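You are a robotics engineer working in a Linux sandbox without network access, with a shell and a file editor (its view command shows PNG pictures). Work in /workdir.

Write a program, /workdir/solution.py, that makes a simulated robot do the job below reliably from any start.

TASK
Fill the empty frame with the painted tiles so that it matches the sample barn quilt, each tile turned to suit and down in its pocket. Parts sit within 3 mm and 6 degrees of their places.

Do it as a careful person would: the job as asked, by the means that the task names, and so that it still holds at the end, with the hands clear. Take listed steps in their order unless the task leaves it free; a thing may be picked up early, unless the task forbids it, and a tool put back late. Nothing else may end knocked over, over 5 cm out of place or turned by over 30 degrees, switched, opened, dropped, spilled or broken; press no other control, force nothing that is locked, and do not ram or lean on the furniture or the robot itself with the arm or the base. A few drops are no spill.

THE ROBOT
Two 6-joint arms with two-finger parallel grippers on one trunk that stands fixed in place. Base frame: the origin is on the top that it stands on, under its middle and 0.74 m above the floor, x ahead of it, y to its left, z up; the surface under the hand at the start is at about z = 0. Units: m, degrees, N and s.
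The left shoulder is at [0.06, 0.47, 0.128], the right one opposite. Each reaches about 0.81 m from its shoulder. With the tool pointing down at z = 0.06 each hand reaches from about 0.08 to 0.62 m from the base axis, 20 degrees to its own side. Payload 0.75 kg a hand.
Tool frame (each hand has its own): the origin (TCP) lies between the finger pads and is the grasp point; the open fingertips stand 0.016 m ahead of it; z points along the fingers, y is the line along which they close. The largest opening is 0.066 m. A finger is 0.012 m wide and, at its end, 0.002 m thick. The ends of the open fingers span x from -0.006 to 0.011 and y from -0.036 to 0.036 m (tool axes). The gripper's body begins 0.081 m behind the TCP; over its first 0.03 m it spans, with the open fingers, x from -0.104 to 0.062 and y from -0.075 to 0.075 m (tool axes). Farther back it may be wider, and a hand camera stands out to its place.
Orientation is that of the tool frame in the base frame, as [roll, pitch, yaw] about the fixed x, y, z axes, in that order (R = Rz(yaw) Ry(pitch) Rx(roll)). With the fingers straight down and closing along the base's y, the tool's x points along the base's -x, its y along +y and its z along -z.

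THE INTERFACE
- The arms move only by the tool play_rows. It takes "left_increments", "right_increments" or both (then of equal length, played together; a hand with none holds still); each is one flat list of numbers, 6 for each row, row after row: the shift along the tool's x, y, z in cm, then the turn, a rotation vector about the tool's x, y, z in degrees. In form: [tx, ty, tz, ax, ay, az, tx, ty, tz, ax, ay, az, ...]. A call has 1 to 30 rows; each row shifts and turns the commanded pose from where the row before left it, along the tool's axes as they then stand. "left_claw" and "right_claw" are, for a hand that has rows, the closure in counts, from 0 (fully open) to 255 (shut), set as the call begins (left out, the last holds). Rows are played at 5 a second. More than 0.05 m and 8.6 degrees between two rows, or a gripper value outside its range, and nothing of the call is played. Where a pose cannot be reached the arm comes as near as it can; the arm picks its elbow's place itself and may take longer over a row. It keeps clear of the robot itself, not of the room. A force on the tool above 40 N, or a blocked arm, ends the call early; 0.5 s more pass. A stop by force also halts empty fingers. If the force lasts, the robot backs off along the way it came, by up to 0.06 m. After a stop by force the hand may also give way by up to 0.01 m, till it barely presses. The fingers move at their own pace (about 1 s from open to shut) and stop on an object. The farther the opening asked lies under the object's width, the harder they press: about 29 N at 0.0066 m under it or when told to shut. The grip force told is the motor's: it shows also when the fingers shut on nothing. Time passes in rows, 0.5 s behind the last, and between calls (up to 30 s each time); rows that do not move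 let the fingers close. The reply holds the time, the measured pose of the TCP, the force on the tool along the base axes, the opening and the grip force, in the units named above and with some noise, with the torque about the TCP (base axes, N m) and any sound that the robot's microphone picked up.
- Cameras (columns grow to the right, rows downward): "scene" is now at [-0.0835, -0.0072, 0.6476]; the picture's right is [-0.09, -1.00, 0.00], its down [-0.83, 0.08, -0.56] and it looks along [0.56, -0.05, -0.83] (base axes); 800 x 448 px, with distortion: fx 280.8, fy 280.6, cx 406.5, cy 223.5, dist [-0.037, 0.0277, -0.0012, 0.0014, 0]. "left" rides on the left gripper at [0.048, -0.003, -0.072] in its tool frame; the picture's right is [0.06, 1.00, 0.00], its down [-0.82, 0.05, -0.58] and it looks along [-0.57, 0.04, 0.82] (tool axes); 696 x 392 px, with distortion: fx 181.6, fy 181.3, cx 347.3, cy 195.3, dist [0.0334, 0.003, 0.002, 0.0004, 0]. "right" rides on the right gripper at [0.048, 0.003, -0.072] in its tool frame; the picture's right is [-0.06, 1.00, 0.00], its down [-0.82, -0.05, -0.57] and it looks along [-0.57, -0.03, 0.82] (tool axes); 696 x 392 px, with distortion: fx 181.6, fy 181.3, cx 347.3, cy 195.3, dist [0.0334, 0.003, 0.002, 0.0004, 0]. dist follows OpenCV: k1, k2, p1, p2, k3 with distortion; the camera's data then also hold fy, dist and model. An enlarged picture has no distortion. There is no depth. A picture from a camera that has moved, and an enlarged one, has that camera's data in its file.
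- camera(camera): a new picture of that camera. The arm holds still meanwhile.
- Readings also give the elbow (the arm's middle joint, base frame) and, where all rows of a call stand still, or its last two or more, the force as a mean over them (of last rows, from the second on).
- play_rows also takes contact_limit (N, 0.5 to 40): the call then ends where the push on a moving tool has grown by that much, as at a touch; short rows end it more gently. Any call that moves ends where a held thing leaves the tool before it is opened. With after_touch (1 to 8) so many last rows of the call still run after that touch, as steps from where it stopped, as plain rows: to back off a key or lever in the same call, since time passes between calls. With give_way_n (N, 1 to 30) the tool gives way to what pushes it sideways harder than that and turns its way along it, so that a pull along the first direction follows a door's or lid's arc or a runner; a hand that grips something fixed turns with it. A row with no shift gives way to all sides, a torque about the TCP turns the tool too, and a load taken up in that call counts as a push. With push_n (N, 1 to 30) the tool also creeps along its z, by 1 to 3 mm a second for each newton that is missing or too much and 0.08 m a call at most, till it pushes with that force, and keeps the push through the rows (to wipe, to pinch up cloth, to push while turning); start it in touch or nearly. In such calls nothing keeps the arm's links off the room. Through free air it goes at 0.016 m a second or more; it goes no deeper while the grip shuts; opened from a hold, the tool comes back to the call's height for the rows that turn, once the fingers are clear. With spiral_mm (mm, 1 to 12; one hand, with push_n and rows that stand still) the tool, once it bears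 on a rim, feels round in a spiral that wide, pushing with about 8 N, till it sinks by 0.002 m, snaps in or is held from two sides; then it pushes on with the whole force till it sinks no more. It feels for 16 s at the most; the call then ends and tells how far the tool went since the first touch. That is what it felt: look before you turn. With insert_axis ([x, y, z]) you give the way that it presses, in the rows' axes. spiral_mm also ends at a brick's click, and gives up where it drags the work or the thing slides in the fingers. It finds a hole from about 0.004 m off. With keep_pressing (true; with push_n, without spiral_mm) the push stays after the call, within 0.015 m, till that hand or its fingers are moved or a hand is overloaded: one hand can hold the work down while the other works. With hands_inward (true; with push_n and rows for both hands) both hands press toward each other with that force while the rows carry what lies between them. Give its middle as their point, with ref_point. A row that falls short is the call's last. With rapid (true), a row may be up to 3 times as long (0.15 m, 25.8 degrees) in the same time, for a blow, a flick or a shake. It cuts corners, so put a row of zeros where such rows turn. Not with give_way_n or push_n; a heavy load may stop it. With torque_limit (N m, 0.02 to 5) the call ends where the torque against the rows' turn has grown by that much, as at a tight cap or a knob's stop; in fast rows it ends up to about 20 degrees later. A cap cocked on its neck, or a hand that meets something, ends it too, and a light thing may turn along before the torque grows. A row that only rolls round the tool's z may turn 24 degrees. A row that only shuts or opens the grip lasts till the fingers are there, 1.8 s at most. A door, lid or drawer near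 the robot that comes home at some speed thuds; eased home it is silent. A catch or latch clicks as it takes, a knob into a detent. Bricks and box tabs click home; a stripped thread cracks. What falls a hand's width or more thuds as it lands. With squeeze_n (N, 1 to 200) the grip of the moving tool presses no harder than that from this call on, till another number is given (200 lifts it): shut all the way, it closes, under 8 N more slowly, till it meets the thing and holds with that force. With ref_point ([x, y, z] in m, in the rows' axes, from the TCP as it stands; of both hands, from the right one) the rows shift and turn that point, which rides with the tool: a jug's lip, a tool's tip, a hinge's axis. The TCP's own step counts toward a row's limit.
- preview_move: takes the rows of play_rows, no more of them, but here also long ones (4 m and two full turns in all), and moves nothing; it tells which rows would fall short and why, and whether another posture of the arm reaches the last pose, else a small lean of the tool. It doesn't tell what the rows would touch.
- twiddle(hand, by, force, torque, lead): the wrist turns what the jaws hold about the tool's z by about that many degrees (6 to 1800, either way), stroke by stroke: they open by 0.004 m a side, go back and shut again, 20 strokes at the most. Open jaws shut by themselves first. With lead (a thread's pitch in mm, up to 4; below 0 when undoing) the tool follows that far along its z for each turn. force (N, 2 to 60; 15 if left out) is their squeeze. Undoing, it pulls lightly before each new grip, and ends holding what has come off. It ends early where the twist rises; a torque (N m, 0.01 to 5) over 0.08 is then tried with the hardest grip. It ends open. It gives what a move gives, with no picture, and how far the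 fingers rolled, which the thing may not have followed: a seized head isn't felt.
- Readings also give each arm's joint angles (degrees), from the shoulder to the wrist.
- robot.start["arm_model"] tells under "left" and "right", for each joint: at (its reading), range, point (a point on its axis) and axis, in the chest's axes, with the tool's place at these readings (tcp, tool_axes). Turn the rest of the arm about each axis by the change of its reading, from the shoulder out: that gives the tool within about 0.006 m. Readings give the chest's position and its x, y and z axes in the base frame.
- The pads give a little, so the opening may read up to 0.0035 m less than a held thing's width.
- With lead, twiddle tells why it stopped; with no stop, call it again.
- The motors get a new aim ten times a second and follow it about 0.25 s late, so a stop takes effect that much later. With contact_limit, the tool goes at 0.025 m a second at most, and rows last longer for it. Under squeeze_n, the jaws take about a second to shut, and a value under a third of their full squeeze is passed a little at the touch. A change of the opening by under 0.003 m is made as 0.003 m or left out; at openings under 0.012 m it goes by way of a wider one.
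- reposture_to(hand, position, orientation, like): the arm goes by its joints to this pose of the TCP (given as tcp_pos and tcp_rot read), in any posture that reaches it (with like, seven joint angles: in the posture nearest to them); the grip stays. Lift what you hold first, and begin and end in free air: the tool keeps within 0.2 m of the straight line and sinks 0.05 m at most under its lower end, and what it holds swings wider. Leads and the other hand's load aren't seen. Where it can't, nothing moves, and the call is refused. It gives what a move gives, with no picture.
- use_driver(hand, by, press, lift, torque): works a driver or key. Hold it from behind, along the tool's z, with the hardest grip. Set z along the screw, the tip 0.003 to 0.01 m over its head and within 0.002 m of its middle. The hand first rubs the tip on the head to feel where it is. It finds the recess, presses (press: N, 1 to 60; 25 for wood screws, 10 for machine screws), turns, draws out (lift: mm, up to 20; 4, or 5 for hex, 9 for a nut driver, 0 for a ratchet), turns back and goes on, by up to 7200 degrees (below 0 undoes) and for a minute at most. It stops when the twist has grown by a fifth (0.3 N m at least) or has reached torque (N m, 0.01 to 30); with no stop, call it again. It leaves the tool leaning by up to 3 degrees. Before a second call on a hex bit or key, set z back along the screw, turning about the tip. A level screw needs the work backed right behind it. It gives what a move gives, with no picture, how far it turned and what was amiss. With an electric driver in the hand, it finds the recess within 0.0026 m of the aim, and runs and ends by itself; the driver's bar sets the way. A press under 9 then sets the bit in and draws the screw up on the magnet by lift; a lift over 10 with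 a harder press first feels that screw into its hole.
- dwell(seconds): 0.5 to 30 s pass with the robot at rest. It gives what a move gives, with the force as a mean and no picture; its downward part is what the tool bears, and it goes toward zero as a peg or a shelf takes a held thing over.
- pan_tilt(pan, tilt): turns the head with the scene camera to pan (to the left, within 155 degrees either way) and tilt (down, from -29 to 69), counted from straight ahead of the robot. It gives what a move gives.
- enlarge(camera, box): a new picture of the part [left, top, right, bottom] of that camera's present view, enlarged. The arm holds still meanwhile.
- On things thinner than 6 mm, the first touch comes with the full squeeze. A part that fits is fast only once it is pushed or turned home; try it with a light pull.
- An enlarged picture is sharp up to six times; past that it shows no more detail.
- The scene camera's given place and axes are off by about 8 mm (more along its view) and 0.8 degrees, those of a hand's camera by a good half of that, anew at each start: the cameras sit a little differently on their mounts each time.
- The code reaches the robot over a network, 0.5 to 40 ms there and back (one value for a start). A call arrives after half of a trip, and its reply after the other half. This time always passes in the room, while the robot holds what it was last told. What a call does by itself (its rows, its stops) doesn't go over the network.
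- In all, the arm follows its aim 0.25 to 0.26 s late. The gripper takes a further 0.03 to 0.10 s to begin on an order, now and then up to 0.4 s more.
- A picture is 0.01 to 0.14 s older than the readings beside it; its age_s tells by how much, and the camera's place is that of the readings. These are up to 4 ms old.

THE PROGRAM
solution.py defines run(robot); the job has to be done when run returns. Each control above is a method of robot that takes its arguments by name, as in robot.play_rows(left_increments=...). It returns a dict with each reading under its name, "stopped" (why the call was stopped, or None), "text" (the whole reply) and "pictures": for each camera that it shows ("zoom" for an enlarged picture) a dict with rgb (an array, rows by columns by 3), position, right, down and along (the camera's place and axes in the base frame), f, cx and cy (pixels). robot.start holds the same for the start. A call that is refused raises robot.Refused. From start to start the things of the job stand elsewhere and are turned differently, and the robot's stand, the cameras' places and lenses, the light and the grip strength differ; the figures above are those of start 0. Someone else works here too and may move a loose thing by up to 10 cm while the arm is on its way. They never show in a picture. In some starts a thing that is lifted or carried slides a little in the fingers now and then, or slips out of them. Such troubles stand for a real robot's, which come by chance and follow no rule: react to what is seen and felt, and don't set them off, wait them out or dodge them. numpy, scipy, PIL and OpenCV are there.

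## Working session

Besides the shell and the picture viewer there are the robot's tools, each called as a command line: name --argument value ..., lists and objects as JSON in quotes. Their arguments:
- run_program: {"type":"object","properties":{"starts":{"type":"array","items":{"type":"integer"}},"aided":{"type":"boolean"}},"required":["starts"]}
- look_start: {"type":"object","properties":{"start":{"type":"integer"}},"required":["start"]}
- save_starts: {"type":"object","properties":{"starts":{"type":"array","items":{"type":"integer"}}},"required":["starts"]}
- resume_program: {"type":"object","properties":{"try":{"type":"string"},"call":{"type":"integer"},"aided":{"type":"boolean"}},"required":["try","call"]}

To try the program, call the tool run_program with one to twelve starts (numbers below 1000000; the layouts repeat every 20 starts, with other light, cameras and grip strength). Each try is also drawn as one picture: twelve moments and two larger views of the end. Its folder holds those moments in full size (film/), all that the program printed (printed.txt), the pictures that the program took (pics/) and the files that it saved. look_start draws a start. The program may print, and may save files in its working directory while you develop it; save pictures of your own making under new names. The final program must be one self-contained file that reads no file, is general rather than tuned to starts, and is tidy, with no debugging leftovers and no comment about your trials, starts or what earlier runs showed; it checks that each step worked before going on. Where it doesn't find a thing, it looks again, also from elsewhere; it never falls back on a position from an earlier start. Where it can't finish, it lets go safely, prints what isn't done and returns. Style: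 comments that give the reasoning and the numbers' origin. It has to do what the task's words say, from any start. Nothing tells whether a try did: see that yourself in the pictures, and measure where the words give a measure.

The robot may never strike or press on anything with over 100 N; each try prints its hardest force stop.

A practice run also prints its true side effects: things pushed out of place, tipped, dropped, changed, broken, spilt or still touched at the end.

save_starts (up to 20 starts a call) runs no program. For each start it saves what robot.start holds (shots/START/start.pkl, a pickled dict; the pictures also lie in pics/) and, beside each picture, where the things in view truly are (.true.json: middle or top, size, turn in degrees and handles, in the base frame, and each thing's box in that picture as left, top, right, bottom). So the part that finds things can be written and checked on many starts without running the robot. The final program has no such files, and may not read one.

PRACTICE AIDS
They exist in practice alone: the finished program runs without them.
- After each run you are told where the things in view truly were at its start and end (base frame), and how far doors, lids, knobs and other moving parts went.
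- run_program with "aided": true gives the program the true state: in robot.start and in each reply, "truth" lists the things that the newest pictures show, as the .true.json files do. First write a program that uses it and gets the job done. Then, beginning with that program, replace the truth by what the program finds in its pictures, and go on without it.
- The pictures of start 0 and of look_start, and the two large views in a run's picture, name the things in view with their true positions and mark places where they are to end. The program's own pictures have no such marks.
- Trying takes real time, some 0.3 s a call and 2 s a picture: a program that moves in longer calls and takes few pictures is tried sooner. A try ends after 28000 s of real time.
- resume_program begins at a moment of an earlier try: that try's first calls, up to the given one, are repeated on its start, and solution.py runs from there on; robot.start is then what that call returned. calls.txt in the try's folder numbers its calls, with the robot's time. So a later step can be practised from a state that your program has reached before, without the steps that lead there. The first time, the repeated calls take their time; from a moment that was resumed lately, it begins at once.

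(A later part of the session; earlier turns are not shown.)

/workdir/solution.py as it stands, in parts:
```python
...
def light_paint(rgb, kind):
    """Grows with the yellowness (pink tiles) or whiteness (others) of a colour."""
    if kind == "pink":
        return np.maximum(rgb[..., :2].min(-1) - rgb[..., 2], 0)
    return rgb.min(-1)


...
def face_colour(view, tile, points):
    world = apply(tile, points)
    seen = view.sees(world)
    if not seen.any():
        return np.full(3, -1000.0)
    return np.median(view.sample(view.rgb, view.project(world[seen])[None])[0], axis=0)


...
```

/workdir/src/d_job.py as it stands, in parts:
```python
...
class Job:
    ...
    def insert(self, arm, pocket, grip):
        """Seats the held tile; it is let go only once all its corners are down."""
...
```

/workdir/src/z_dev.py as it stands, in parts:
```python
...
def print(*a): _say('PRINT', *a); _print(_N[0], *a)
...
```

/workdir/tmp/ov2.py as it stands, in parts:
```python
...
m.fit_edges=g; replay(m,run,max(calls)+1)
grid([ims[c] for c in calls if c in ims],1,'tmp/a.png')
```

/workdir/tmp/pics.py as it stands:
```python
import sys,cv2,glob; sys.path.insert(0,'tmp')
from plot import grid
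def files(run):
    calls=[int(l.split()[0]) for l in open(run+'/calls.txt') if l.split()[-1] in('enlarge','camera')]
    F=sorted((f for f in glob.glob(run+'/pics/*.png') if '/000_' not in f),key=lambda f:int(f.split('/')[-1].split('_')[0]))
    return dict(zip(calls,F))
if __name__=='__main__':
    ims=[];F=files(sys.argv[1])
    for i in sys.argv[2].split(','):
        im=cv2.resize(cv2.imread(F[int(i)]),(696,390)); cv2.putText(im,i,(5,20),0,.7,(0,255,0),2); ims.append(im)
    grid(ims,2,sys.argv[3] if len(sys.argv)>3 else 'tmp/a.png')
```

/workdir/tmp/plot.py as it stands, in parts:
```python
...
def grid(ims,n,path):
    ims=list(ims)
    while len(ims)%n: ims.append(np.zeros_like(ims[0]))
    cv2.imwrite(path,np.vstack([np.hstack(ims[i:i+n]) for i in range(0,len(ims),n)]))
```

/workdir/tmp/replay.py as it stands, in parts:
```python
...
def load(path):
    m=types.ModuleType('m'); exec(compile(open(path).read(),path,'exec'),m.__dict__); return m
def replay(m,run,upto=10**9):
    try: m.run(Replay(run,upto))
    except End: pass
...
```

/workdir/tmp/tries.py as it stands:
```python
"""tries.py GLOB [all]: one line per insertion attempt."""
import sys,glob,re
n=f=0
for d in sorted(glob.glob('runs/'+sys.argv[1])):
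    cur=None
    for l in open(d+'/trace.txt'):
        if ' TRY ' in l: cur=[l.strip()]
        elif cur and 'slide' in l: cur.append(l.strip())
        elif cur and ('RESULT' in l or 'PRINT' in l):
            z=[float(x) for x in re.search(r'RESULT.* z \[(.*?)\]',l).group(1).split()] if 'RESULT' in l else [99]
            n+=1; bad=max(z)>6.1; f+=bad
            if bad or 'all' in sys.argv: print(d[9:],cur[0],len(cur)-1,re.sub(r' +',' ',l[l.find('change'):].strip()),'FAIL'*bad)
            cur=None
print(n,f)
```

```bash
cd /workdir && awk '$1>=408 && $1<=417 || $1>=485 && $1<=567' runs/015_start53/trace.txt | grep -v "headtile\|    tile" | cut -c1-175; python - <<'EOF'
import pickle
s,L=pickle.load(open('runs/015_start53/log.pkl','rb'))
for i in (500,503,506): print(L[i][2]['right_joint angles'],L[i][2]['right_tcp_pos'],L[i][2]['right_tcp_rot'],[l for l in L[i][2]['text'].split('\n') if 'reach' in l])
EOF
```

```text
409   move l [481.  37.  70.] err [ 2.5  0.9 -0.6 -0.  -0.   0.2] el 35 F [-12.9, 10.9, -2.6] gap 56.0  3
411   move l [477.  36.  35.] err [ 0.8 -1.7  4.1  0.  -0.5 -0.1] el 41 F [11.9, -10.9, 0.9] gap 56.0  1
413   move l [477.  36.  20.] err [-0.7  0.4 -3.2  0.2 -0.   0.3] el 45 F [-0.7, 0.8, 2.2] gap 56.0 fine 1
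414   claw 0 39.0 23.4 [476.   36.5  15.8]
414 INSERT (3, 0) left lean -10 yaw 180
415   move l [251.  29.  54.] err [ 0.2  0.2  0.7 -0.   0.1 -0. ] el 82 F [0.7, -1.6, 3.1] gap 39.0  4
416   held [ -3.5   0.2 -10.5] change [-1.5  0.2 -1.5 -0.3 -0.4 -0.4] 
416   frame l 0.99 74 [-0.1 -1.   1.   0.2 -0.3 -0. ]
416 PRINT Looking again: the tile has shifted too far in the fingers
416 SETDOWN
485   slide 1 gap [5.9 1.2] far [-4.6 -0.2] z [44.7 46.8 47.5 49.5] yaw -0.3 err [3.8 1.1 0.9] el 70 F [3.5, 8.7, 2.5]
486   slide 1 gap [2.9 1.5] far [-1.8 -0.3] z [45.2 46.9 48.  49.7] yaw -0.0 err [0.9 0.9 0.3] el 70 F [0.8, 3.1, -1.5]
487   slide 1 gap [ 7.4 -8.7] far [-6.3  9.7] z [41.6 44.8 41.3 44.5] yaw 0.1 err [ 5.  10.3 27.4] el 73 F [2.7, 4.8, 22.2]
488   slide 1 gap [ 3.9 -0.9] far [-2.8  2. ] z [43.  45.5 44.1 46.5] yaw -0.0 err [1.7 2.8 1.7] el 73 F [1.0, 0.8, 2.3]
489   slide 1 gap [3.4 0.4] far [-2.3  0.7] z [43.2 45.5 44.5 46.8] yaw -0.0 err [1.3 1.6 0.2] el 73 F [2.0, 3.5, 0.7]
490   slide 1 gap [ 8.2 -9.8] far [-6.8 10.5] z [40.5 43.7 39.8 43. ] yaw -0.4 err [ 5.6 11.2 31.4] el 74 F [1.0, 1.9, 23.2]
492   slide 1 gap [  8.  -10.7] far [-6.7 11.5] z [39.8 42.8 38.9 41.9] yaw -0.3 err [ 5.6 12.  33.5] el 74 F [1.0, -0.4, 23.3]
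494   slide 1 gap [  8.  -10.3] far [-6.3 10.7] z [39.1 42.2 38.3 41.4] yaw -0.9 err [ 5.3 11.5 32.9] el 74 F [0.0, -1.1, 22.5]
496   slide 3 gap [  8.9 -14.5] far [-7.3 14.9] z [36.4 38.4 34.6 36.7] yaw -0.8 err [ 8.  13.9 36.9] el 74 F [3.7, 8.3, 23.5]
497   held [ -7.   -0.7 -14.5] change [-4.9 -0.5 -6.8 -1.8 25.3  0.8] RESULT gap [ 9.  -6.8] far [-6.8  9.9] z [37.9 38.7 53.4 54.2] yaw -1.6
498   move r [257.  43.  52.] err [ 1.8  4.8 10.3  1.2 -0.3  0. ] el 75 F [1.4, 2.8, 10.6] gap 39.1  1
499   held [ -7.   -0.7 -14.6] change [ 0.   0.  -0.1 -0.   0.1 -0. ] 
499   frame r 0.7 56 [ 0.1  0.1  0.4 -0.1 -0.1  0.3]
499 PRINT Looking again: the tile has shifted too far in the fingers
499 SETDOWN
501 PRINT Looking again: the right arm stopped: out of reach
502   move r [152.   1. 100.] err [ 1.3 -0.2 -7.1 -0.4 -0.4 -0.3] el 77 F [0.9, 0.7, -3.9] gap 39.1  2
503 SETDOWN
504 PRINT Looking again: the right arm stopped: out of reach
505   move r [150. -14. 100.] err [ 0.3 -1.9  3.2  0.6 -0.1  0.3] el 82 F [0.1, 0.4, -4.6] gap 39.1  2
506 SETDOWN
507 PRINT Looking again: the right arm stopped: out of reach
508   move r [150.  33. 100.] err [ 1.2  1.9 -7.4 -0.4  0.3 -0.2] el 79 F [0.6, 0.2, -4.5] gap 39.1  2
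509 SETDOWN
510   move r [148. -60.  14.] err [ 0.1 -0.9 -0.6  0.  -0.2 -0.1] el 100 F [-1.0, 0.7, 2.1] gap 39.1  4
511   held [ -7.   -0.7 -14.8] change [ 0.  -0.  -0.2 -0.3 -0.5  0.1] 
512   move r [148. -60.  -3.] err [-0.  -0.1 14.1  0.4 -0.6  0.2] el 100 F [0.0, -4.5, 2.1] gap 39.1 fine 1
514   claw 52 52.1 0.1 [149.5 -62.   18. ]
515   move r [150. -62.  46.] err [-0.8 -0.4 14.3  0.6 -0.5  0.2] el 99 F [0.9, 0.3, -5.0] gap 52.1  2
518   move r [ 330. -420.  240.] err [-0.3 -3.2 13.3  0.7 -0.9 -0.1] el 99 F [-5.6, -0.8, -4.7] gap 52.1  4
522 survey 12 4 r252,35,39/27 t440,197,23/1 r139,-63,19/1 b203,-270,24/1
522 INSPECT (3, 0)
524   move l [249.  30.  59.] err [-0.8 -0.4  0.2 -0.  -0.1 -0. ] el 83 F [-0.3, -0.6, 2.9] gap 50.0  2
525 CONFIRM False
525 PICK right red [250.  36.  43.] tilt 27 1 0 t 1120.2
527   move l [330. 420. 240.] err [-0.1 -0.8  1.  -0.1 -0.1 -0.1] el 101 F [-4.5, -0.2, -4.7] gap 50.0  3
529   move r [245.  26.  70.] err [ 1.5  0.6  0.6 -0.  -0.  -0. ] el 91 F [-2.0, -8.0, 0.5] gap 52.1  2
531   move r [248.  32.  51.] err [ 0.8  2.   1.9  0.2 -0.1  0.2] el 90 F [-2.1, -7.7, 0.4] gap 52.1  1
533   move r [251.  38.  38.] err [-0.1  0.8  2.3  0.2 -0.2  0.2] el 90 F [-2.7, -6.7, 1.5] gap 52.1 fine 1
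534   move r [251.  38.  36.] err [-0.4  0.9  1.7  0.2 -0.  -0.2] el 90 F [0.3, 1.8, 2.8] gap 52.1 fine 1
535   claw 0 39.0 23.5 [250.7  39.1  36.8]
535 INSERT (3, 0) right lean 0 yaw 180
536   move r [250.  29.  57.] err [ 0.9 -1.5 -2.3  0.1  0.1 -0.2] el 52 F [1.3, 3.7, 2.3] gap 39.0  3
537   held [-0.5 -0.3 -7.1] change [-1.1 -0.3 -0.6 -0.3 -0.6 -0.1] 
537   frame r 0.87 66 [ 0.6 -0.7  0.5  0.1 -0.3  0. ]
537 TRY (3, 0) right close y el 53 tilt 4 1
538   slide 1 gap [3.1 2.4] far [-1.8 -1.5] z [19.2 21.2 21.5 23.5] yaw -0.3 err [ 0.9 -0.3 -1.7] el 54 F [3.7, 7.8, 0.2]
539   slide 1 gap [3.1 2.4] far [-1.9 -1.3] z [14.1 16.2 16.2 18.3] yaw -0.1 err [ 1.  -0.3  0.6] el 55 F [0.7, 3.0, 0.4]
540   slide 1 gap [3.5 1.2] far [-2.3 -0.2] z [16.7 18.8 18.6 20.7] yaw -0.1 err [1.4 0.8 2.5] el 54 F [0.6, -2.1, -0.7]
541   slide 1 gap [3.  2.7] far [-1.8 -1.7] z [14.5 16.6 16.7 18.7] yaw -0.2 err [ 0.9 -0.6 -2.1] el 55 F [1.1, 3.1, -0.7]
542   slide 1 gap [2.8 1.8] far [-1.7 -0.7] z [ 7.5  9.7  9.7 11.9] yaw -0.0 err [ 0.7  0.4 -0.6] el 55 F [0.1, 0.1, 2.7]
543   slide 3 gap [-0.8 -1.4] far [1.9 2.4] z [3.5 4.7 5.1 6.3] yaw -0.1 err [-1.1  1.8  5.4] el 55 F [-0.3, 0.2, 4.1]
544   held [-0.5 -0.3 -7.4] change [-0.1  0.  -0.3  0.1  0.9 -0.1] RESULT gap [ 0.6 -1.1] far [0.5 2.1] z [3.8 5.6 5.2 7. ] yaw -0.1
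545   move r [250.  31.  55.] err [ 0.4 -0.6  0.   0.1  0.   0.3] el 53 F [-0.4, -0.7, -4.0] gap 39.0  1
546   held [-0.6 -0.3 -7.2] change [-0.  -0.   0.2  0.1  0.1  0. ] 
546   frame r 0.89 68 [ 0.2  0.8  0.1  0.1 -0.3 -0.4]
546 TRY (3, 0) right close y el 53 tilt 3 1.5
547   slide 1 gap [2.6 2.6] far [-1.5 -1.3] z [20.7 23.  22.9 25.1] yaw 0.1 err [ 0.4 -0.4 -0.2] el 52 F [-3.4, -12.0, -0.5]
548   slide 1 gap [2.  2.3] far [-0.8 -1.3] z [12.9 15.1 15.1 17.2] yaw -0.1 err [-0.1 -0.2 -0.5] el 53 F [0.7, 1.8, 2.4]
549   slide 1 gap [2.5 2.4] far [-1.3 -1.4] z [ 7.3  9.5  9.5 11.6] yaw -0.1 err [ 0.4 -0.4 -0.8] el 54 F [0.7, 3.1, 2.4]
550   slide 3 gap [-0.9  0.1] far [1.9 1. ] z [4.  5.1 5.9 6.9] yaw 0.1 err [-1.2  0.5  5.9] el 53 F [1.1, 4.8, 9.1]
551   held [-0.6 -0.2 -7.5] change [-0.1  0.1 -0.3  0.1  1.  -0.1] RESULT gap [0.3 0.5] far [0.7 0.7] z [4.3 6.1 5.9 7.7] yaw 0.1
552   move r [250.  31.  55.] err [ 0.4  0.9 -1.6  0.1  0.1  0.1] el 51 F [0.2, 1.2, -4.3] gap 39.0  1
553   held [-0.7 -0.3 -7.2] change [-0.1 -0.1  0.2  0.1  0.1  0. ] 
553   frame r 0.97 60 [-0.   0.5  0.   0.  -0.1 -0.6]
553 TRY (3, 0) right close y el 51 tilt 2 1
554   slide 1 gap [1.2 1.5] far [-0.3 -0.3] z [22.7 24.7 24.6 26.5] yaw 0.1 err [-0.8  0.6  1.5] el 51 F [-3.2, -9.7, -1.4]
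555   slide 1 gap [2.  2.6] far [-1.  -1.3] z [13.  15.2 15.  17.2] yaw 0.2 err [-0.1 -0.4 -0.5] el 52 F [0.6, 2.0, 2.3]
556   slide 1 gap [1.9 2.1] far [-0.9 -0.8] z [ 9.1 11.2 11.1 13.3] yaw 0.2 err [-0.2  0.1  0.9] el 52 F [-1.6, -7.2, 0.5]
557   slide 3 gap [ 1.5 -0.4] far [-0.3  1.3] z [ 8.8  9.9 10.3 11.4] yaw -0.2 err [ 1.1  0.7 10.5] el 52 F [1.3, 4.3, 11.9]
558   held [-0.7 -0.2 -7.3] change [-0.   0.1 -0.1  0.5 -3.5 -0.4] RESULT gap [ 1.3 -0.1] far [-0.3  1.1] z [10.6  9.3 11.5 10.2] yaw 0.1
559   move r [252.  31.  55.] err [-0.4  1.3 -1.3  0.   0.1  0.1] el 50 F [1.1, 0.0, -4.8] gap 39.0  1
560   held [-0.5 -0.2 -7.6] change [ 0.2 -0.1 -0.2 -0.1  0.9  0.1] 
560   frame r 0.98 60 [-0.1  0.7 -0.1  0.  -0.2 -0.6]
560 TRY (3, 0) right close y el 50 tilt 2 2
561   slide 1 gap [2.6 1.8] far [-1.4 -0.7] z [19.7 21.7 21.8 23.9] yaw -0.1 err [ 0.5  0.3 -1.3] el 51 F [2.2, 8.6, 1.4]
562   slide 1 gap [2.4 2.3] far [-1.2 -1.3] z [11.9 14.  14.1 16.3] yaw -0.2 err [ 0.2 -0.2 -1.5] el 52 F [-0.3, 1.3, 3.1]
563   slide 1 gap [2.6 2.3] far [-1.4 -1.2] z [ 8.2 10.3 10.3 12.3] yaw -0.1 err [ 0.5 -0.2 -0. ] el 53 F [2.7, 8.1, 1.2]
564   slide 3 gap [1.8 0.4] far [-0.9  0.7] z [5.5 6.6 7.3 8.5] yaw 0.1 err [1.5 0.1 7.4] el 52 F [1.6, 3.1, 6.5]
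565   held [-0.6 -0.2 -8. ] change [-0.1  0.  -0.4  0.   1.5 -0.2] RESULT gap [3.3 0.7] far [-2.4  0.6] z [5.4 7.7 7.2 9.5] yaw 0.3
566   move r [253.  31.  55.] err [-0.6  0.9 -1.3  0.   0.1  0.2] el 50 F [0.7, 1.7, -4.7] gap 39.0  1
566 PRINT Looking again: the tile does not go into its pocket
566 SETDOWN
[97.1, 32.9, 0.0, 79.5, -45.0, 76.4, 110.3] [0.1364, 0.0247, 0.0885] [178.1, 43.5, -179.3] ["right hand out of reach, approached as far as the arm can: row 2 (row 2: the arm would meet the robot's body; short by 0.006 m and 0.0 degrees)"]
[97.5, 29.9, 0.0, 82.8, -44.7, 76.8, 110.4] [0.1352, 0.0102, 0.0975] [178.8, 43.4, -179.0] ["right hand out of reach, approached as far as the arm can: row 3 (row 3: the arm would meet the robot's body; short by 0.007 m and 0.0 degrees)"]
[97.0, 32.0, 0.0, 81.2, -48.2, 66.3, 100.5] [0.1328, 0.0537, 0.0891] [179.0, 44.0, -163.7] ["right hand out of reach, approached as far as the arm can: row 13 (row 13: the arm would meet the robot's body; short by 0.005 m and 0.0 degrees)"]
```

```bash
cd /workdir && awk '$1>=432 && $1<=485' runs/015_start53/trace.txt | grep -v "headtile\|  move" | cut -c1-175; python - <<'EOF'
import pickle
s,L=pickle.load(open('runs/015_start53/log.pkl','rb'))
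for i in (511,): print(L[i][1],L[i][2]['text'][-900:])
EOF
sed -i 's/max(z)>6.1/max(z)>5.0/' tmp/tries.py; python tmp/tries.py '015_*' | cut -c1-220
```

```text
432     tile 0.0 0 [0. 0. 0. 0. 0. 0.] z 18.1
432     tile 1.0 66 [ 0.6 -0.7 -0.  -1.2 -0.4  6. ] z 18.1
434     tile 1.0 66 [-0.3 -0.1  0.5 -0.2 -0.4 -0.1] z 18.6
436   claw 0 39.0 23.3 [145.2   0.3  12.7]
436 INSERT (3, 0) left lean 0 yaw -90
438 DROP [241.  20.  69.] 21 33
439   claw 0 0.0 16.3 [241.6  21.   69.7]
440   claw 0 0.0 16.7 [241.7  21.   70. ]
440 PRINT Looking again: injected drop
441   claw 12 12.0 0.1 [242.2  21.   70.2]
456     tile 0.38 31 [ 0.2  1.1 16.7 18.9 18.   0.2] z 43.7
456     tile 0.0 0 [0. 0. 0. 0. 0. 0.] z 27.0
469     tile 0.43 23 [  2.3  -1.9   6.4 -19.9 -16.1  -5.1] z 33.4
469     tile 0.0 0 [0. 0. 0. 0. 0. 0.] z 27.0
473     tile 0.0 0 [0. 0. 0. 0. 0. 0.] z 27.0
474 survey 12 3 t441,197,23/1 b203,-270,24/1 r281,-438,23/1
474 PICK right red [ 281. -438.   23.] tilt 1 0 -10 t 993.0
476     tile 1.0 66 [-1.1 -2.7  3.9  1.   1.  -5.7] z 26.6
478     tile 1.0 66 [-0.4 -0.1  0.1 -0.   0.   0.1] z 26.7
480   claw 0 39.0 22.5 [ 274.7 -433.4   19.4]
480 INSERT (3, 0) right lean -10 yaw 90
483     tile 1.0 52 [ 0.2  0.9  1.6 -6.2 -0.2 -0.2] z 79.8
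483   held [-2.1 -0.3 -7.8] change [-1.2 -0.3 -1.5  0.2  6.1 -0.3] 
483   frame r 0.8 69 [ 1.1  0.3  0.3 -0.3  0.1  0.4]
483 TRY (3, 0) right close x el 66 tilt 9 1
484   slide 1 gap [ 8.4 -2. ] far [-7.2  3. ] z [44.  46.5 46.  48.5] yaw -0.1 err [ 6.1  4.1 23.1] el 70 F [1.3, 3.5, 17.0]
485   slide 1 gap [5.9 1.2] far [-4.6 -0.2] z [44.7 46.8 47.5 49.5] yaw -0.3 err [3.8 1.1 0.9] el 70 F [3.5, 8.7, 2.5]
{'right_increments': [-0.18, 0.33, -0.1, -0.34, 0.17, 0.98, 0.17, 0.01, 0.17, 0.05, 0.09, -0.05, 0.16, 0.01, 0.18, 0.04, 0.1, -0.04, 0.16, 0.01, 0.17, 0.04, 0.11, -0.05, 0.17, 0.0, 0.17, 0.04, 0.1, -0.04, 0.16, 0.01, 0.18, 0.05, 0.1, -0.05, 0.16, 0.0, 0.18, 0.04, 0.1, -0.04, 0.17, 0.01, 0.17, 0.05, 0.1, -0.04, -0.0, -0.0, 0.0, -0.0, 0.0, -0.0]} time_s: 1090.0
left_tcp_pos: [0.3371, 0.434, 0.2592]
left_tcp_rot: [177.9, 2.3, 179.9]
left_contact_force: [-0.4, 0.8, 0.7]
left_torque: [0.0, 0.0, -0.01]
left_finger_gap: 0.0659
left_finger_force: 0.2
left_joint angles: [9.2, -16.2, 0.0, 101.2, -2.5, 93.0, 9.0]
left_elbow: [0.0339, 0.4741, 0.433]
right_tcp_pos: [0.1315, -0.0349, 0.0265]
right_tcp_rot: [178.1, 42.9, -179.0]
right_contact_force: [0.0, -4.5, 2.1]
right_torque: [-0.14, -0.05, -0.15]
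right_finger_gap: 0.0391
right_finger_force: 22.8
right_joint angles: [98.6, 29.0, 0.0, 100.0, -48.2, 65.3, 123.5]
right_elbow: [0.0308, -0.2746, 0.3621]
right joints allow a turn about the tool's z of: [0.0, -20.0]
chest position: [-0.0001, -0.0001, 0.1281]
chest axes: [[1.0, 0.0, 0.0], [0.0, 1.0, 0.0], [0.0, 0.0, 1.0]]
head pan, tilt: [-0.1, 54.1]
start40 513 TRY (3, 1) left close x el 73 tilt 17 1 9 change [ 0. -0. -0. -0.2 -0.3 -0.1] RESULT gap [0.8 1.5] far [-0.1 -0.2] z [3.8 4.6 4.7 5.5] yaw 0.4 FAIL
start41 136 TRY (0, 2) right close x el 61 tilt 16 1 7 change [ 0.8 -0.1 -1.3 -1.5 -4.1 -0. ] RESULT gap [-4.5 -0. ] far [5.8 0.8] z [13. 12.6 11.9 11.5] yaw -0.4 FAIL
start41 146 TRY (0, 2) right close x el 58 tilt 13 1.5 7 change [-0.5 0.1 0.4 0.6 0.6 0.2] RESULT gap [0.1 2.8] far [ 0.8 -1.5] z [2.8 4.1 4.7 6. ] yaw 0.3 FAIL
start44 114 TRY (0, 1) left close x el 60 tilt 17 1 7 change [ 0.7 -0.1 -1.2 -0.7 -7.9 -0.1] RESULT gap [-7.5 2.9] far [ 8.4 -1.8] z [14.7 15.6 11.1 12. ] yaw -0.0 FAIL
start44 124 TRY (0, 1) left close x el 54 tilt 13 1.5 6 change [ 0.2 0.1 -0.4 -0. -0.7 0.1] RESULT gap [-0.1 2.3] far [ 1.1 -1.2] z [3.8 4.9 4.5 5.6] yaw -0.1 FAIL
start44 165 TRY (0, 3) right close x el 74 tilt 4 1 4 change [-0.7 -0.1 -0.6 -0.4 6.4 0.3] RESULT gap [0.7 1.3] far [0.5 0. ] z [0.3 1.2 5.7 6.6] yaw -0.2 FAIL
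start50 270 TRY (1, 3) right close y el 75 tilt 7 1 7 change [ 0. 0. -0. -0. 0.1 -0. ] RESULT gap [-0. 0.7] far [1. 0.4] z [2.9 4.2 4.3 5.6] yaw -0.1 FAIL
start53 213 TRY (1, 1) left close x el 65 tilt 9 1 6 change [ 0.2 0. 0. 0.1 -3.7 -0.2] RESULT gap [-0.7 1.2] far [1.6 0.1] z [0.5 1.6 4.2 5.3] yaw 0.2 FAIL
start53 483 TRY (3, 0) right close x el 66 tilt 9 1 10 change [-4.9 -0.5 -6.8 -1.8 25.3 0.8] RESULT gap [ 9. -6.8] far [-6.8 9.9] z [37.9 38.7 53.4 54.2] yaw -1.6 FAIL
start53 537 TRY (3, 0) right close y el 53 tilt 4 1 6 change [-0.1 0. -0.3 0.1 0.9 -0.1] RESULT gap [ 0.6 -1.1] far [0.5 2.1] z [3.8 5.6 5.2 7. ] yaw -0.1 FAIL
start53 546 TRY (3, 0) right close y el 53 tilt 3 1.5 4 change [-0.1 0.1 -0.3 0.1 1. -0.1] RESULT gap [0.3 0.5] far [0.7 0.7] z [4.3 6.1 5.9 7.7] yaw 0.1 FAIL
start53 553 TRY (3, 0) right close y el 51 tilt 2 1 4 change [-0. 0.1 -0.1 0.5 -3.5 -0.4] RESULT gap [ 1.3 -0.1] far [-0.3 1.1] z [10.6 9.3 11.5 10.2] yaw 0.1 FAIL
start53 560 TRY (3, 0) right close y el 50 tilt 2 2 4 change [-0.1 0. -0.4 0. 1.5 -0.2] RESULT gap [3.3 0.7] far [-2.4 0.6] z [5.4 7.7 7.2 9.5] yaw 0.3 FAIL
start53 605 TRY (3, 1) left close y el 77 tilt 7 1 6 change [ 0. -0. -0.3 -0. 1.4 0.1] RESULT gap [0.3 2.2] far [ 0.9 -1.4] z [6. 6.3 7.6 7.9] yaw -0.2 FAIL
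start54 126 TRY (0, 3) right close x el 63 tilt 5 1 4 change [-0.2 -0. 0.1 0.1 0.7 0.1] RESULT gap [0.7 1. ] far [0.4 0. ] z [4.2 5.4 5.8 7. ] yaw -0.1 FAIL
start54 207 TRY (0, 3) right close x el 63 tilt 4 1 4 change [-0.2 -0.1 0.1 0.1 0.3 0.1] RESULT gap [0.7 1.3] far [ 0.4 -0.3] z [4.1 5.3 5.6 6.8] yaw -0.2 FAIL
198 16
```

```bash
cd /workdir && awk '$1>=85 && $1<=112' runs/015_start41/trace.txt | grep -v "headtile" | cut -c1-175 | head -50; echo; awk '$1>=100 && $1<=122' runs/015_start47/trace.txt | grep -v "headtile" | cut -c1-175 | head -50
```

```text
85 survey 1 15 b320,427,22/18 t476,378,24/1 p312,356,23/1 t478,272,25/0 p467,67,25/1 p463,160,26/0 b259,148,25/1 r249,327,22/1 p444,-126,27/0 b440,-227,29/0 b233,-305,25/1 r23
85 PICK left blue [259. 148.  25.] tilt 1 1 0 t 176.8
86   move l [259. 148.  70.] err [ 1.7 -0.4  0.7 -0.1 -0.  -0.1] el 106 F [-3.5, 5.9, 0.1] gap 56.1  2
87     tile 0.0 0 [0. 0. 0. 0. 0. 0.] z 24.5
87     tile 0.95 63 [-0.8 -1.2  2.4 -0.6 -0.1 -1.6] z 26.9
88   move l [257. 148.  36.] err [-0.8 -1.1 -0.6 -0.2  0.1 -0.2] el 110 F [0.0, -0.3, 3.4] gap 56.1  1
89     tile 0.94 62 [-0.1  0.3 -0.4  0.6  0.5  0.2] z 26.5
90   move l [257. 148.  20.] err [-0.   0.4  0.6 -0.2  0.  -0.1] el 111 F [0.3, -0.5, 2.5] gap 56.1 fine 1
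91   claw 0 39.1 25.0 [257.8 149.6  19.5]
91 INSERT (0, 1) left lean 0 yaw 180
93   move l [370.  39.  59.] err [ 1.1 -0.6 -0.6 -0.2 -0.2 -0. ] el 64 F [0.7, -0.8, 2.9] gap 39.1  3
94     tile 0.0 0 [0. 0. 0. 0. 0. 0.] z 63.4
94     tile 0.0 0 [0. 0. 0. 0. 0. 0.] z 63.0
94     tile 0.54 27 [  4.1  -1.4  11.1   7.2 -20.1  -2.1] z 74.9
94     tile 0.4 23 [ -1.3   0.5   3.8   5.6 -23.9   1.2] z 66.5
94     tile 0.0 0 [0. 0. 0. 0. 0. 0.] z 64.2
94 PRINT Looking again: the tile does not sit in the fingers
94 SETDOWN
96   move l [133.  -0.  25.] err [-0.5 -0.2  0.2  0.1  0.   0.1] el 84 F [0.0, -1.0, 3.1] gap 39.1  4
97     tile 1.0 54 [-0.8 -0.   2.   0.6  0.2  0. ] z 31.9
97   held [ 1.1 -0.  -7.3] change [ 0.8 -0.  -2.  -0.6  0.2 -0. ] 
98   move l [134.  -0.   6.] err [ 0.3 -0.4  5.4 -0.1 -0.2  0.1] el 86 F [-1.2, 1.7, 16.2] gap 39.1 fine 1
100   claw 52 52.0 0.1 [134.1  -0.8  11.2]
101   move l [134.  -1.  39.] err [ 0.4 -0.5 -0.7  0.2 -0.  -0. ] el 83 F [-0.3, 0.3, -3.6] gap 52.0  2
103   move l [330. 420. 240.] err [ 0.2  0.6  1.5  0.1 -0.1  0.2] el 99 F [-4.6, -0.4, -4.5] gap 52.0  4
108 survey 1 15 p312,356,23/1 b320,427,22/18 t476,379,24/1 t479,272,25/1 p467,67,25/1 r249,327,22/1 b136,0,13/2 p463,160,26/0 p444,-126,26/1 b440,-227,28/1 b233,-305,25/1 r233
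108 PICK right blue [ 440. -227.   28.] tilt 1 0 -10 t 234.6
109   move r [ 440. -227.   70.] err [ 0.3 -1.6 -0.2 -0.2 -0.1 -0.2] el 86 F [-6.3, -4.9, -1.3] gap 56.1  3
110     tile 0.95 63 [ 1.5 -1.7 -1.2  0.5 -0.7  4.9] z 27.0
111   move r [ 441. -228.   36.] err [ 0.8  0.1 -0.4 -0.2 -0.1 -0.1] el 89 F [0.6, 0.7, 2.5] gap 56.1  1
112     tile 0.95 63 [ 0.3  0.1 -0.1 -0.4 -0.  -0.2] z 26.8

102 survey 1 15 p485,293,22/2 p345,175,19/2 p285,313,16/1 b136,-1,13/3 t435,80,22/2 b403,276,21/2 p370,-322,26/2 r201,-395,24/3 t260,-441,27/3 r458,-456,28/3 r479,-332,27/3 t4
102 PICK right blue [135. -90.  19.] tilt 1 1 0 t 222.0
104   move r [134. -91.  70.] err [-0.2 -0.3 -0.1  0.1  0.1  0.2] el 100 F [1.5, 8.5, -0.3] gap 55.8  3
105     tile 0.36 24 [-2.3 -5.9 10.5  8.8 -5.7  8.8] z 29.0
105     tile 0.94 62 [-0.5  0.5 -0.7  1.  -0.7 -0.2] z 17.9
106   move r [133. -91.  27.] err [-0.1 -1.3 -2.7 -0.4 -0.1 -0.2] el 105 F [0.7, 2.1, 2.3] gap 55.8  1
107     tile 1.0 66 [-0.4 -0.2 -1.4  0.2  0.2  0. ] z 16.5
108   move r [133. -91.  10.] err [-0.9 -0.6 -0.2 -0.2  0.1  0. ] el 106 F [0.3, 0.2, 3.0] gap 55.8 fine 1
109   claw 0 38.9 33.2 [132.1 -91.9   9.2]
109 INSERT (0, 1) right lean 0 yaw -180
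111   move r [372. -55.  58.] err [ 0.   0.5  0.7  0.1 -0.2 -0.1] el 65 F [0.4, 1.0, 3.3] gap 38.9  4
112     tile 0.0 0 [0. 0. 0. 0. 0. 0.] z 65.0
112     tile 0.0 0 [0. 0. 0. 0. 0. 0.] z 64.6
112     tile 0.48 28 [ -1.7  -4.2  -5.9   6.  -11.6  -6.2] z 59.4
112     tile 0.0 0 [0. 0. 0. 0. 0. 0.] z 64.2
112     tile 0.0 0 [0. 0. 0. 0. 0. 0.] z 65.7
112 PRINT Looking again: the tile does not sit in the fingers
112 SETDOWN
114   move r [134. -90.  24.] err [ 0.1 -0.3  0.1 -0.3 -0.2 -0.2] el 105 F [0.6, 0.7, 3.8] gap 38.9  4
115     tile 1.0 54 [ 0.4 -0.2  1.8 -0.6 -0.5 -0.2] z 31.7
115   held [-1.  -0.2 -8. ] change [-0.4 -0.2 -1.8  0.6 -0.5  0.2] 
116   move r [133. -90.   5.] err [-0.6  0.3  4.6 -0.2  0.1 -0.2] el 107 F [-0.6, -1.8, 16.2] gap 38.9 fine 1
118   claw 52 51.7 0.1 [132.8 -88.9   9.7]
119   move r [133. -89.  38.] err [-0.3  0.5  0.2 -0.1  0.1  0.2] el 105 F [-0.1, 0.8, -4.2] gap 51.7  2
121   move r [ 330. -420.  240.] err [-0.1 -0.   1.   0.  -0.2  0.1] el 98 F [-4.0, -0.8, -4.6] gap 51.7  4
```

```bash
cd /workdir && cat tmp/ov2.py; python - <<'EOF'
import sys,cv2; sys.path.insert(0,'tmp')
from pics import *
ims=[]
for r,i in (('runs/015_start41',94),('runs/015_start47',112),('runs/015_start53',456),('runs/015_start53',443)):
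    F=files(r); i=min(k for k in F if k>=i); im=cv2.resize(cv2.imread(F[i]),(696,390)); cv2.putText(im,str(i),(5,20),0,.7,(0,255,0),2); ims.append(im)
grid(ims,2,'tmp/a.png')
EOF
```

```text
"""ov2.py RUN calls [new]: overlays of every edge fit's last round in those calls."""
import sys,cv2,numpy as np; sys.path.insert(0,'tmp')
from replay import *
from plot import grid
run=sys.argv[1]; calls=list(map(int,sys.argv[2].split(',')))
m=load('solution.py' if 'new' in sys.argv else run+'/solution.py'); ims={}; Z=2
f=m.fit_edges
def g(view,start,edges,reaches,prior,sigma):
    r=f(view,start,edges,reaches,prior,sigma); n=m._N[0]
    if n in calls and r.share>0.5:
        im=ims.setdefault(n,cv2.resize(view.rgb[...,::-1].clip(0,255).astype(np.uint8),None,fx=Z,fy=Z,interpolation=cv2.INTER_CUBIC))
        p,a,i,rate=edges(view,r.pose); w=m.apply(r.pose,p); px=view.project(w); seen=view.sees(w)
        idx,pix,nor,_=m.locate_edges(view,r.pose,p,a,i,1.5*m.MM,rate)
        P=lambda q:tuple(((q+.5)*Z-.5).round().astype(int))
        for q in px[seen]: cv2.circle(im,P(q),2,(0,0,255),-1)
        for k,q in zip(idx,pix): cv2.circle(im,P(px[k]),2,(0,200,0),-1); cv2.line(im,P(px[k]),P(px[k]+5*(q-px[k])),(255,0,255),1)
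        cv2.putText(im,str(n),(5,25),0,.8,(0,255,0),2)
    return r
m.fit_edges=g; replay(m,run,max(calls)+1)
grid([ims[c] for c in calls if c in ims],1,'tmp/a.png')
```

View /workdir/tmp/a.png

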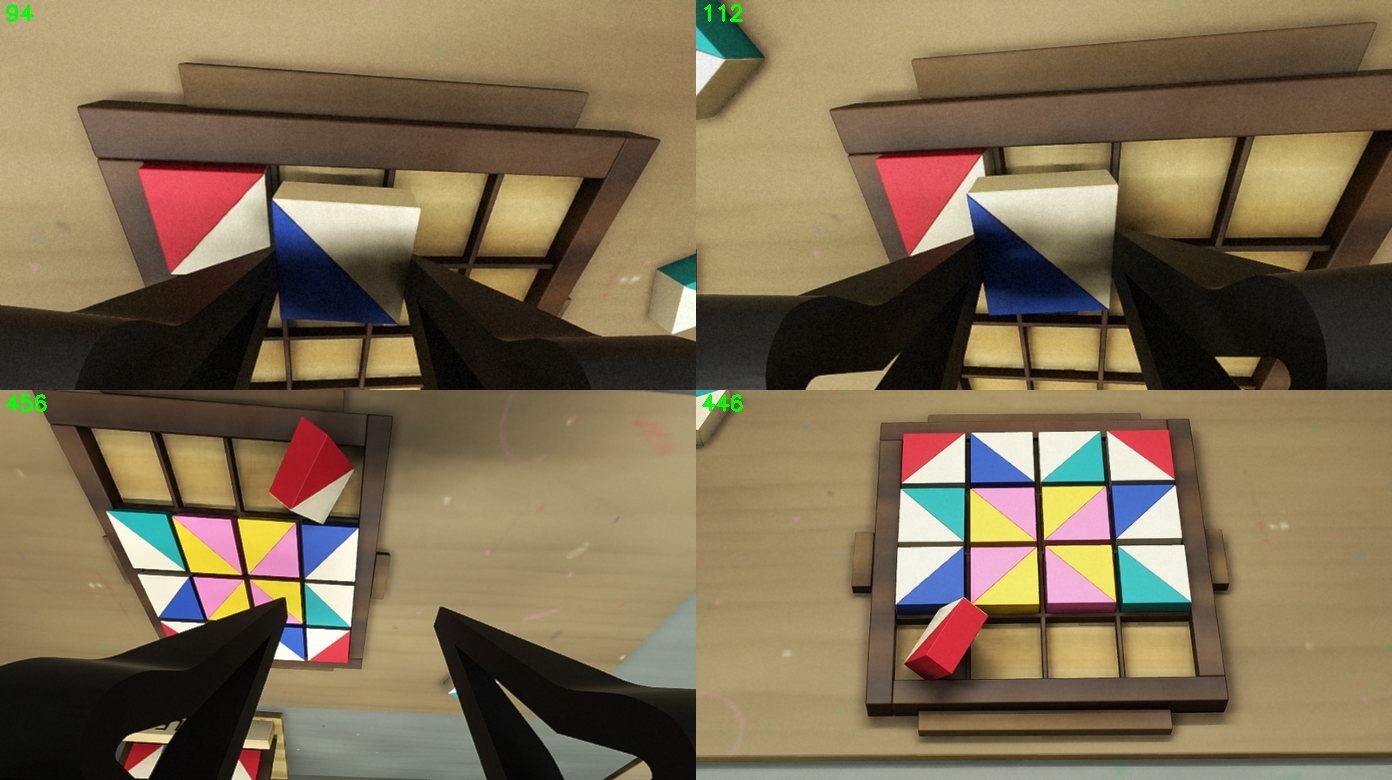

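```bash
cd /workdir && cat > tmp/r3.py <<'EOF'
import sys; sys.path.insert(0,'tmp')
from replay import *
np.set_printoptions(precision=2,suppress=True,linewidth=200)
for run,c in (('runs/015_start41',94),('runs/015_start47',112)):
    m=load(run+'/solution.py'); f=m.painted_as; n=[0]
    def g(view,tile,kind):
        r=f(view,tile,kind)
        if m._N[0]==c and n[0]<3:
            n[0]+=1
            key,light=(m.face_colour(view,tile,s*m.HALF_TOP) for s in (1,-1)); print(r,key,light,cv2.cvtColor(np.float32([[key,light]])/255,cv2.COLOR_RGB2HSV)[0].ravel(),[m.light_paint(c_,kind)/max(c_.max(),45) for c_ in (key,light)])
        return r
    m.painted_as=g; replay(m,run,c+1)
EOF
python tmp/r3.py
```

```text
78 Looking again: injected drop
False [ 8.09 15.64 35.78] [134.74 124.87  97.64] [223.62   0.77   0.14  44.03   0.28   0.53] [np.float32(0.17970933), np.float32(0.7246453)]
False [ 8.09 15.64 35.78] [134.67 124.8   97.59] [223.62   0.77   0.14  44.03   0.28   0.53] [np.float32(0.17970933), np.float32(0.72467834)]
False [ 8.09 15.66 35.78] [134.74 124.87  97.64] [223.58   0.77   0.14  44.03   0.28   0.53] [np.float32(0.17970933), np.float32(0.7246453)]
94 Looking again: the tile does not sit in the fingers
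calls 95 real 29 cpu 29 INSERT 3 TRY 1 SETDOWN 2 INSPECT 0 survey 2
78 Looking again: injected drop
False [ 8.94 16.71 37.45] [144.3  135.05 102.55] [223.63   0.76   0.15  46.71   0.29   0.57] [np.float32(0.19856419), np.float32(0.71070325)]
False [ 8.94 16.71 37.45] [144.3  135.05 102.55] [223.63   0.76   0.15  46.71   0.29   0.57] [np.float32(0.19856419), np.float32(0.71070325)]
False [ 8.9  16.71 37.36] [144.14 134.9  102.39] [223.54   0.76   0.15  46.72   0.29   0.57] [np.float32(0.19778045), np.float32(0.7103828)]
112 Looking again: the tile does not sit in the fingers
calls 113 real 46 cpu 43 INSERT 3 TRY 1 SETDOWN 3 INSPECT 0 survey 3
```

```bash
cd /workdir && ls && wc -l src/* && cat build.sh && cat src/a_head.py
```

```text
build.sh
pics
runs
shots
solution.py
src
src_011
src_012
src_014
start0
tmp
  117 src/a_head.py
  476 src/b_vision.py
  384 src/c_arm.py
  592 src/d_job.py
   81 src/z_dev.py
 1650 total
#!/bin/sh
cd /workdir
if [ "$1" = final ]; then cat src/a_head.py src/b_vision.py src/c_arm.py src/d_job.py > solution.py
else cat src/a_head.py src/b_vision.py src/c_arm.py src/d_job.py src/z_dev.py > solution.py; fi
python -c "import ast;ast.parse(open('solution.py').read())"
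"""Copy the sample barn quilt into the empty frame, tile by tile.

The head camera reads the sample and finds the frame and the loose tiles. The
arms are too soft and their readings too far off (a centimetre, some degrees)
for pockets with half a millimetre of play, so each arm is calibrated against
the frame, and every grip and every insertion is aimed by the hand's camera.

Poses are 4 x 4 matrices in the base frame; lengths are in metres and angles in
radians unless a name or a comment says otherwise.
"""
import contextlib
import copy
import itertools

import cv2
import numpy as np
from scipy.optimize import linear_sum_assignment
from scipy.spatial.transform import Rotation

MM = 0.001
DEG = np.pi / 180

# Sizes of the parts, measured in calibrated close-up pictures. A tile's own
# frame lies in the middle of its top, with the corner of its key colour (the
# one that is not cream or yellow) towards +x, +y. The quilt frame's own frame
# lies in the middle of its floor, x pointing away from the robot.
HALF_TILE = 20 * MM
TILE_HEIGHT = 18 * MM
PITCH = 44 * MM
HALF_POCKET = 20.5 * MM
DIVIDER_HEIGHT = 8.1 * MM
RIM_HEIGHT = 11.5 * MM
WALL_FOOT = 1.7 * MM        # where the dark walls seem to begin, over a seated tile's foot
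HALF_FRAME = 101.3 * MM
BOARD_Z = 9 * MM
FLOOR_Z = 15 * MM
# The fingers are wedges; measured from their silhouettes in the hand cameras.
TIP_HALF_WIDTH = 5.3 * MM
WIDENING = 0.167
THICKENING = 0.49
POCKETS = list(itertools.product(range(4), repeat=2))
SIDES = np.array([[1., 0, 0], [0, 1, 0], [-1, 0, 0], [0, -1, 0]])
UP = np.array([0., 0, 1])


# ------------------------------------------------------------------ geometry

def pose(position=(0, 0, 0), turn=(0, 0, 0)):
    """A pose from a position and a rotation vector or matrix."""
    turn = np.asarray(turn, float)
    result = np.eye(4)
    result[:3, :3] = turn if turn.ndim == 2 else cv2.Rodrigues(turn)[0]
    result[:3, 3] = position
    return result


def inverse(a):
    return pose(-a[:3, :3].T @ a[:3, 3], a[:3, :3].T)


def apply(a, points):
    return np.asarray(points) @ a[:3, :3].T + a[:3, 3]


def shifted(a, shift):
    """The pose moved along the base axes."""
    return pose(shift) @ a


def rotation_vector(matrix):
    return Rotation.from_matrix(matrix[:3, :3]).as_rotvec()


def difference(a, b):
    """Shift and turn that lead from a to b, along the axes of a."""
    step = inverse(a) @ b
    return np.r_[step[:3, 3], rotation_vector(step)]


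def twist(a, b):
    """Shift and turn that lead from a to b, along the base axes."""
    return np.r_[b[:3, 3] - a[:3, 3], rotation_vector(b @ inverse(a))]


def stepped(a, step):
    return a @ pose(step[:3], step[3:])


def yaw_of(a):
    return np.arctan2(a[1, 0] - a[0, 1], a[0, 0] + a[1, 1])


def tilt_of(a):
    return np.arccos(min(1.0, abs(a[2, 2])))


def wrapped(angle):
    return (angle + np.pi) % (2 * np.pi) - np.pi


def unit(v):
    return v / np.linalg.norm(v, axis=-1, keepdims=True)


def ramp(x, low, high):
    return np.clip((x - low) / (high - low), 0, 1)


def spread(shift, turn):
    """Standard deviations of a pose from millimetres and degrees."""
    return np.r_[np.ones(3) * shift * MM, np.ones(3) * turn * DEG]


def pocket_middle(pocket):
    """Rows count from the far side, columns from the left, as in the sample."""
    return np.array([1.5 - pocket[0], 1.5 - pocket[1], 0]) * PITCH
```

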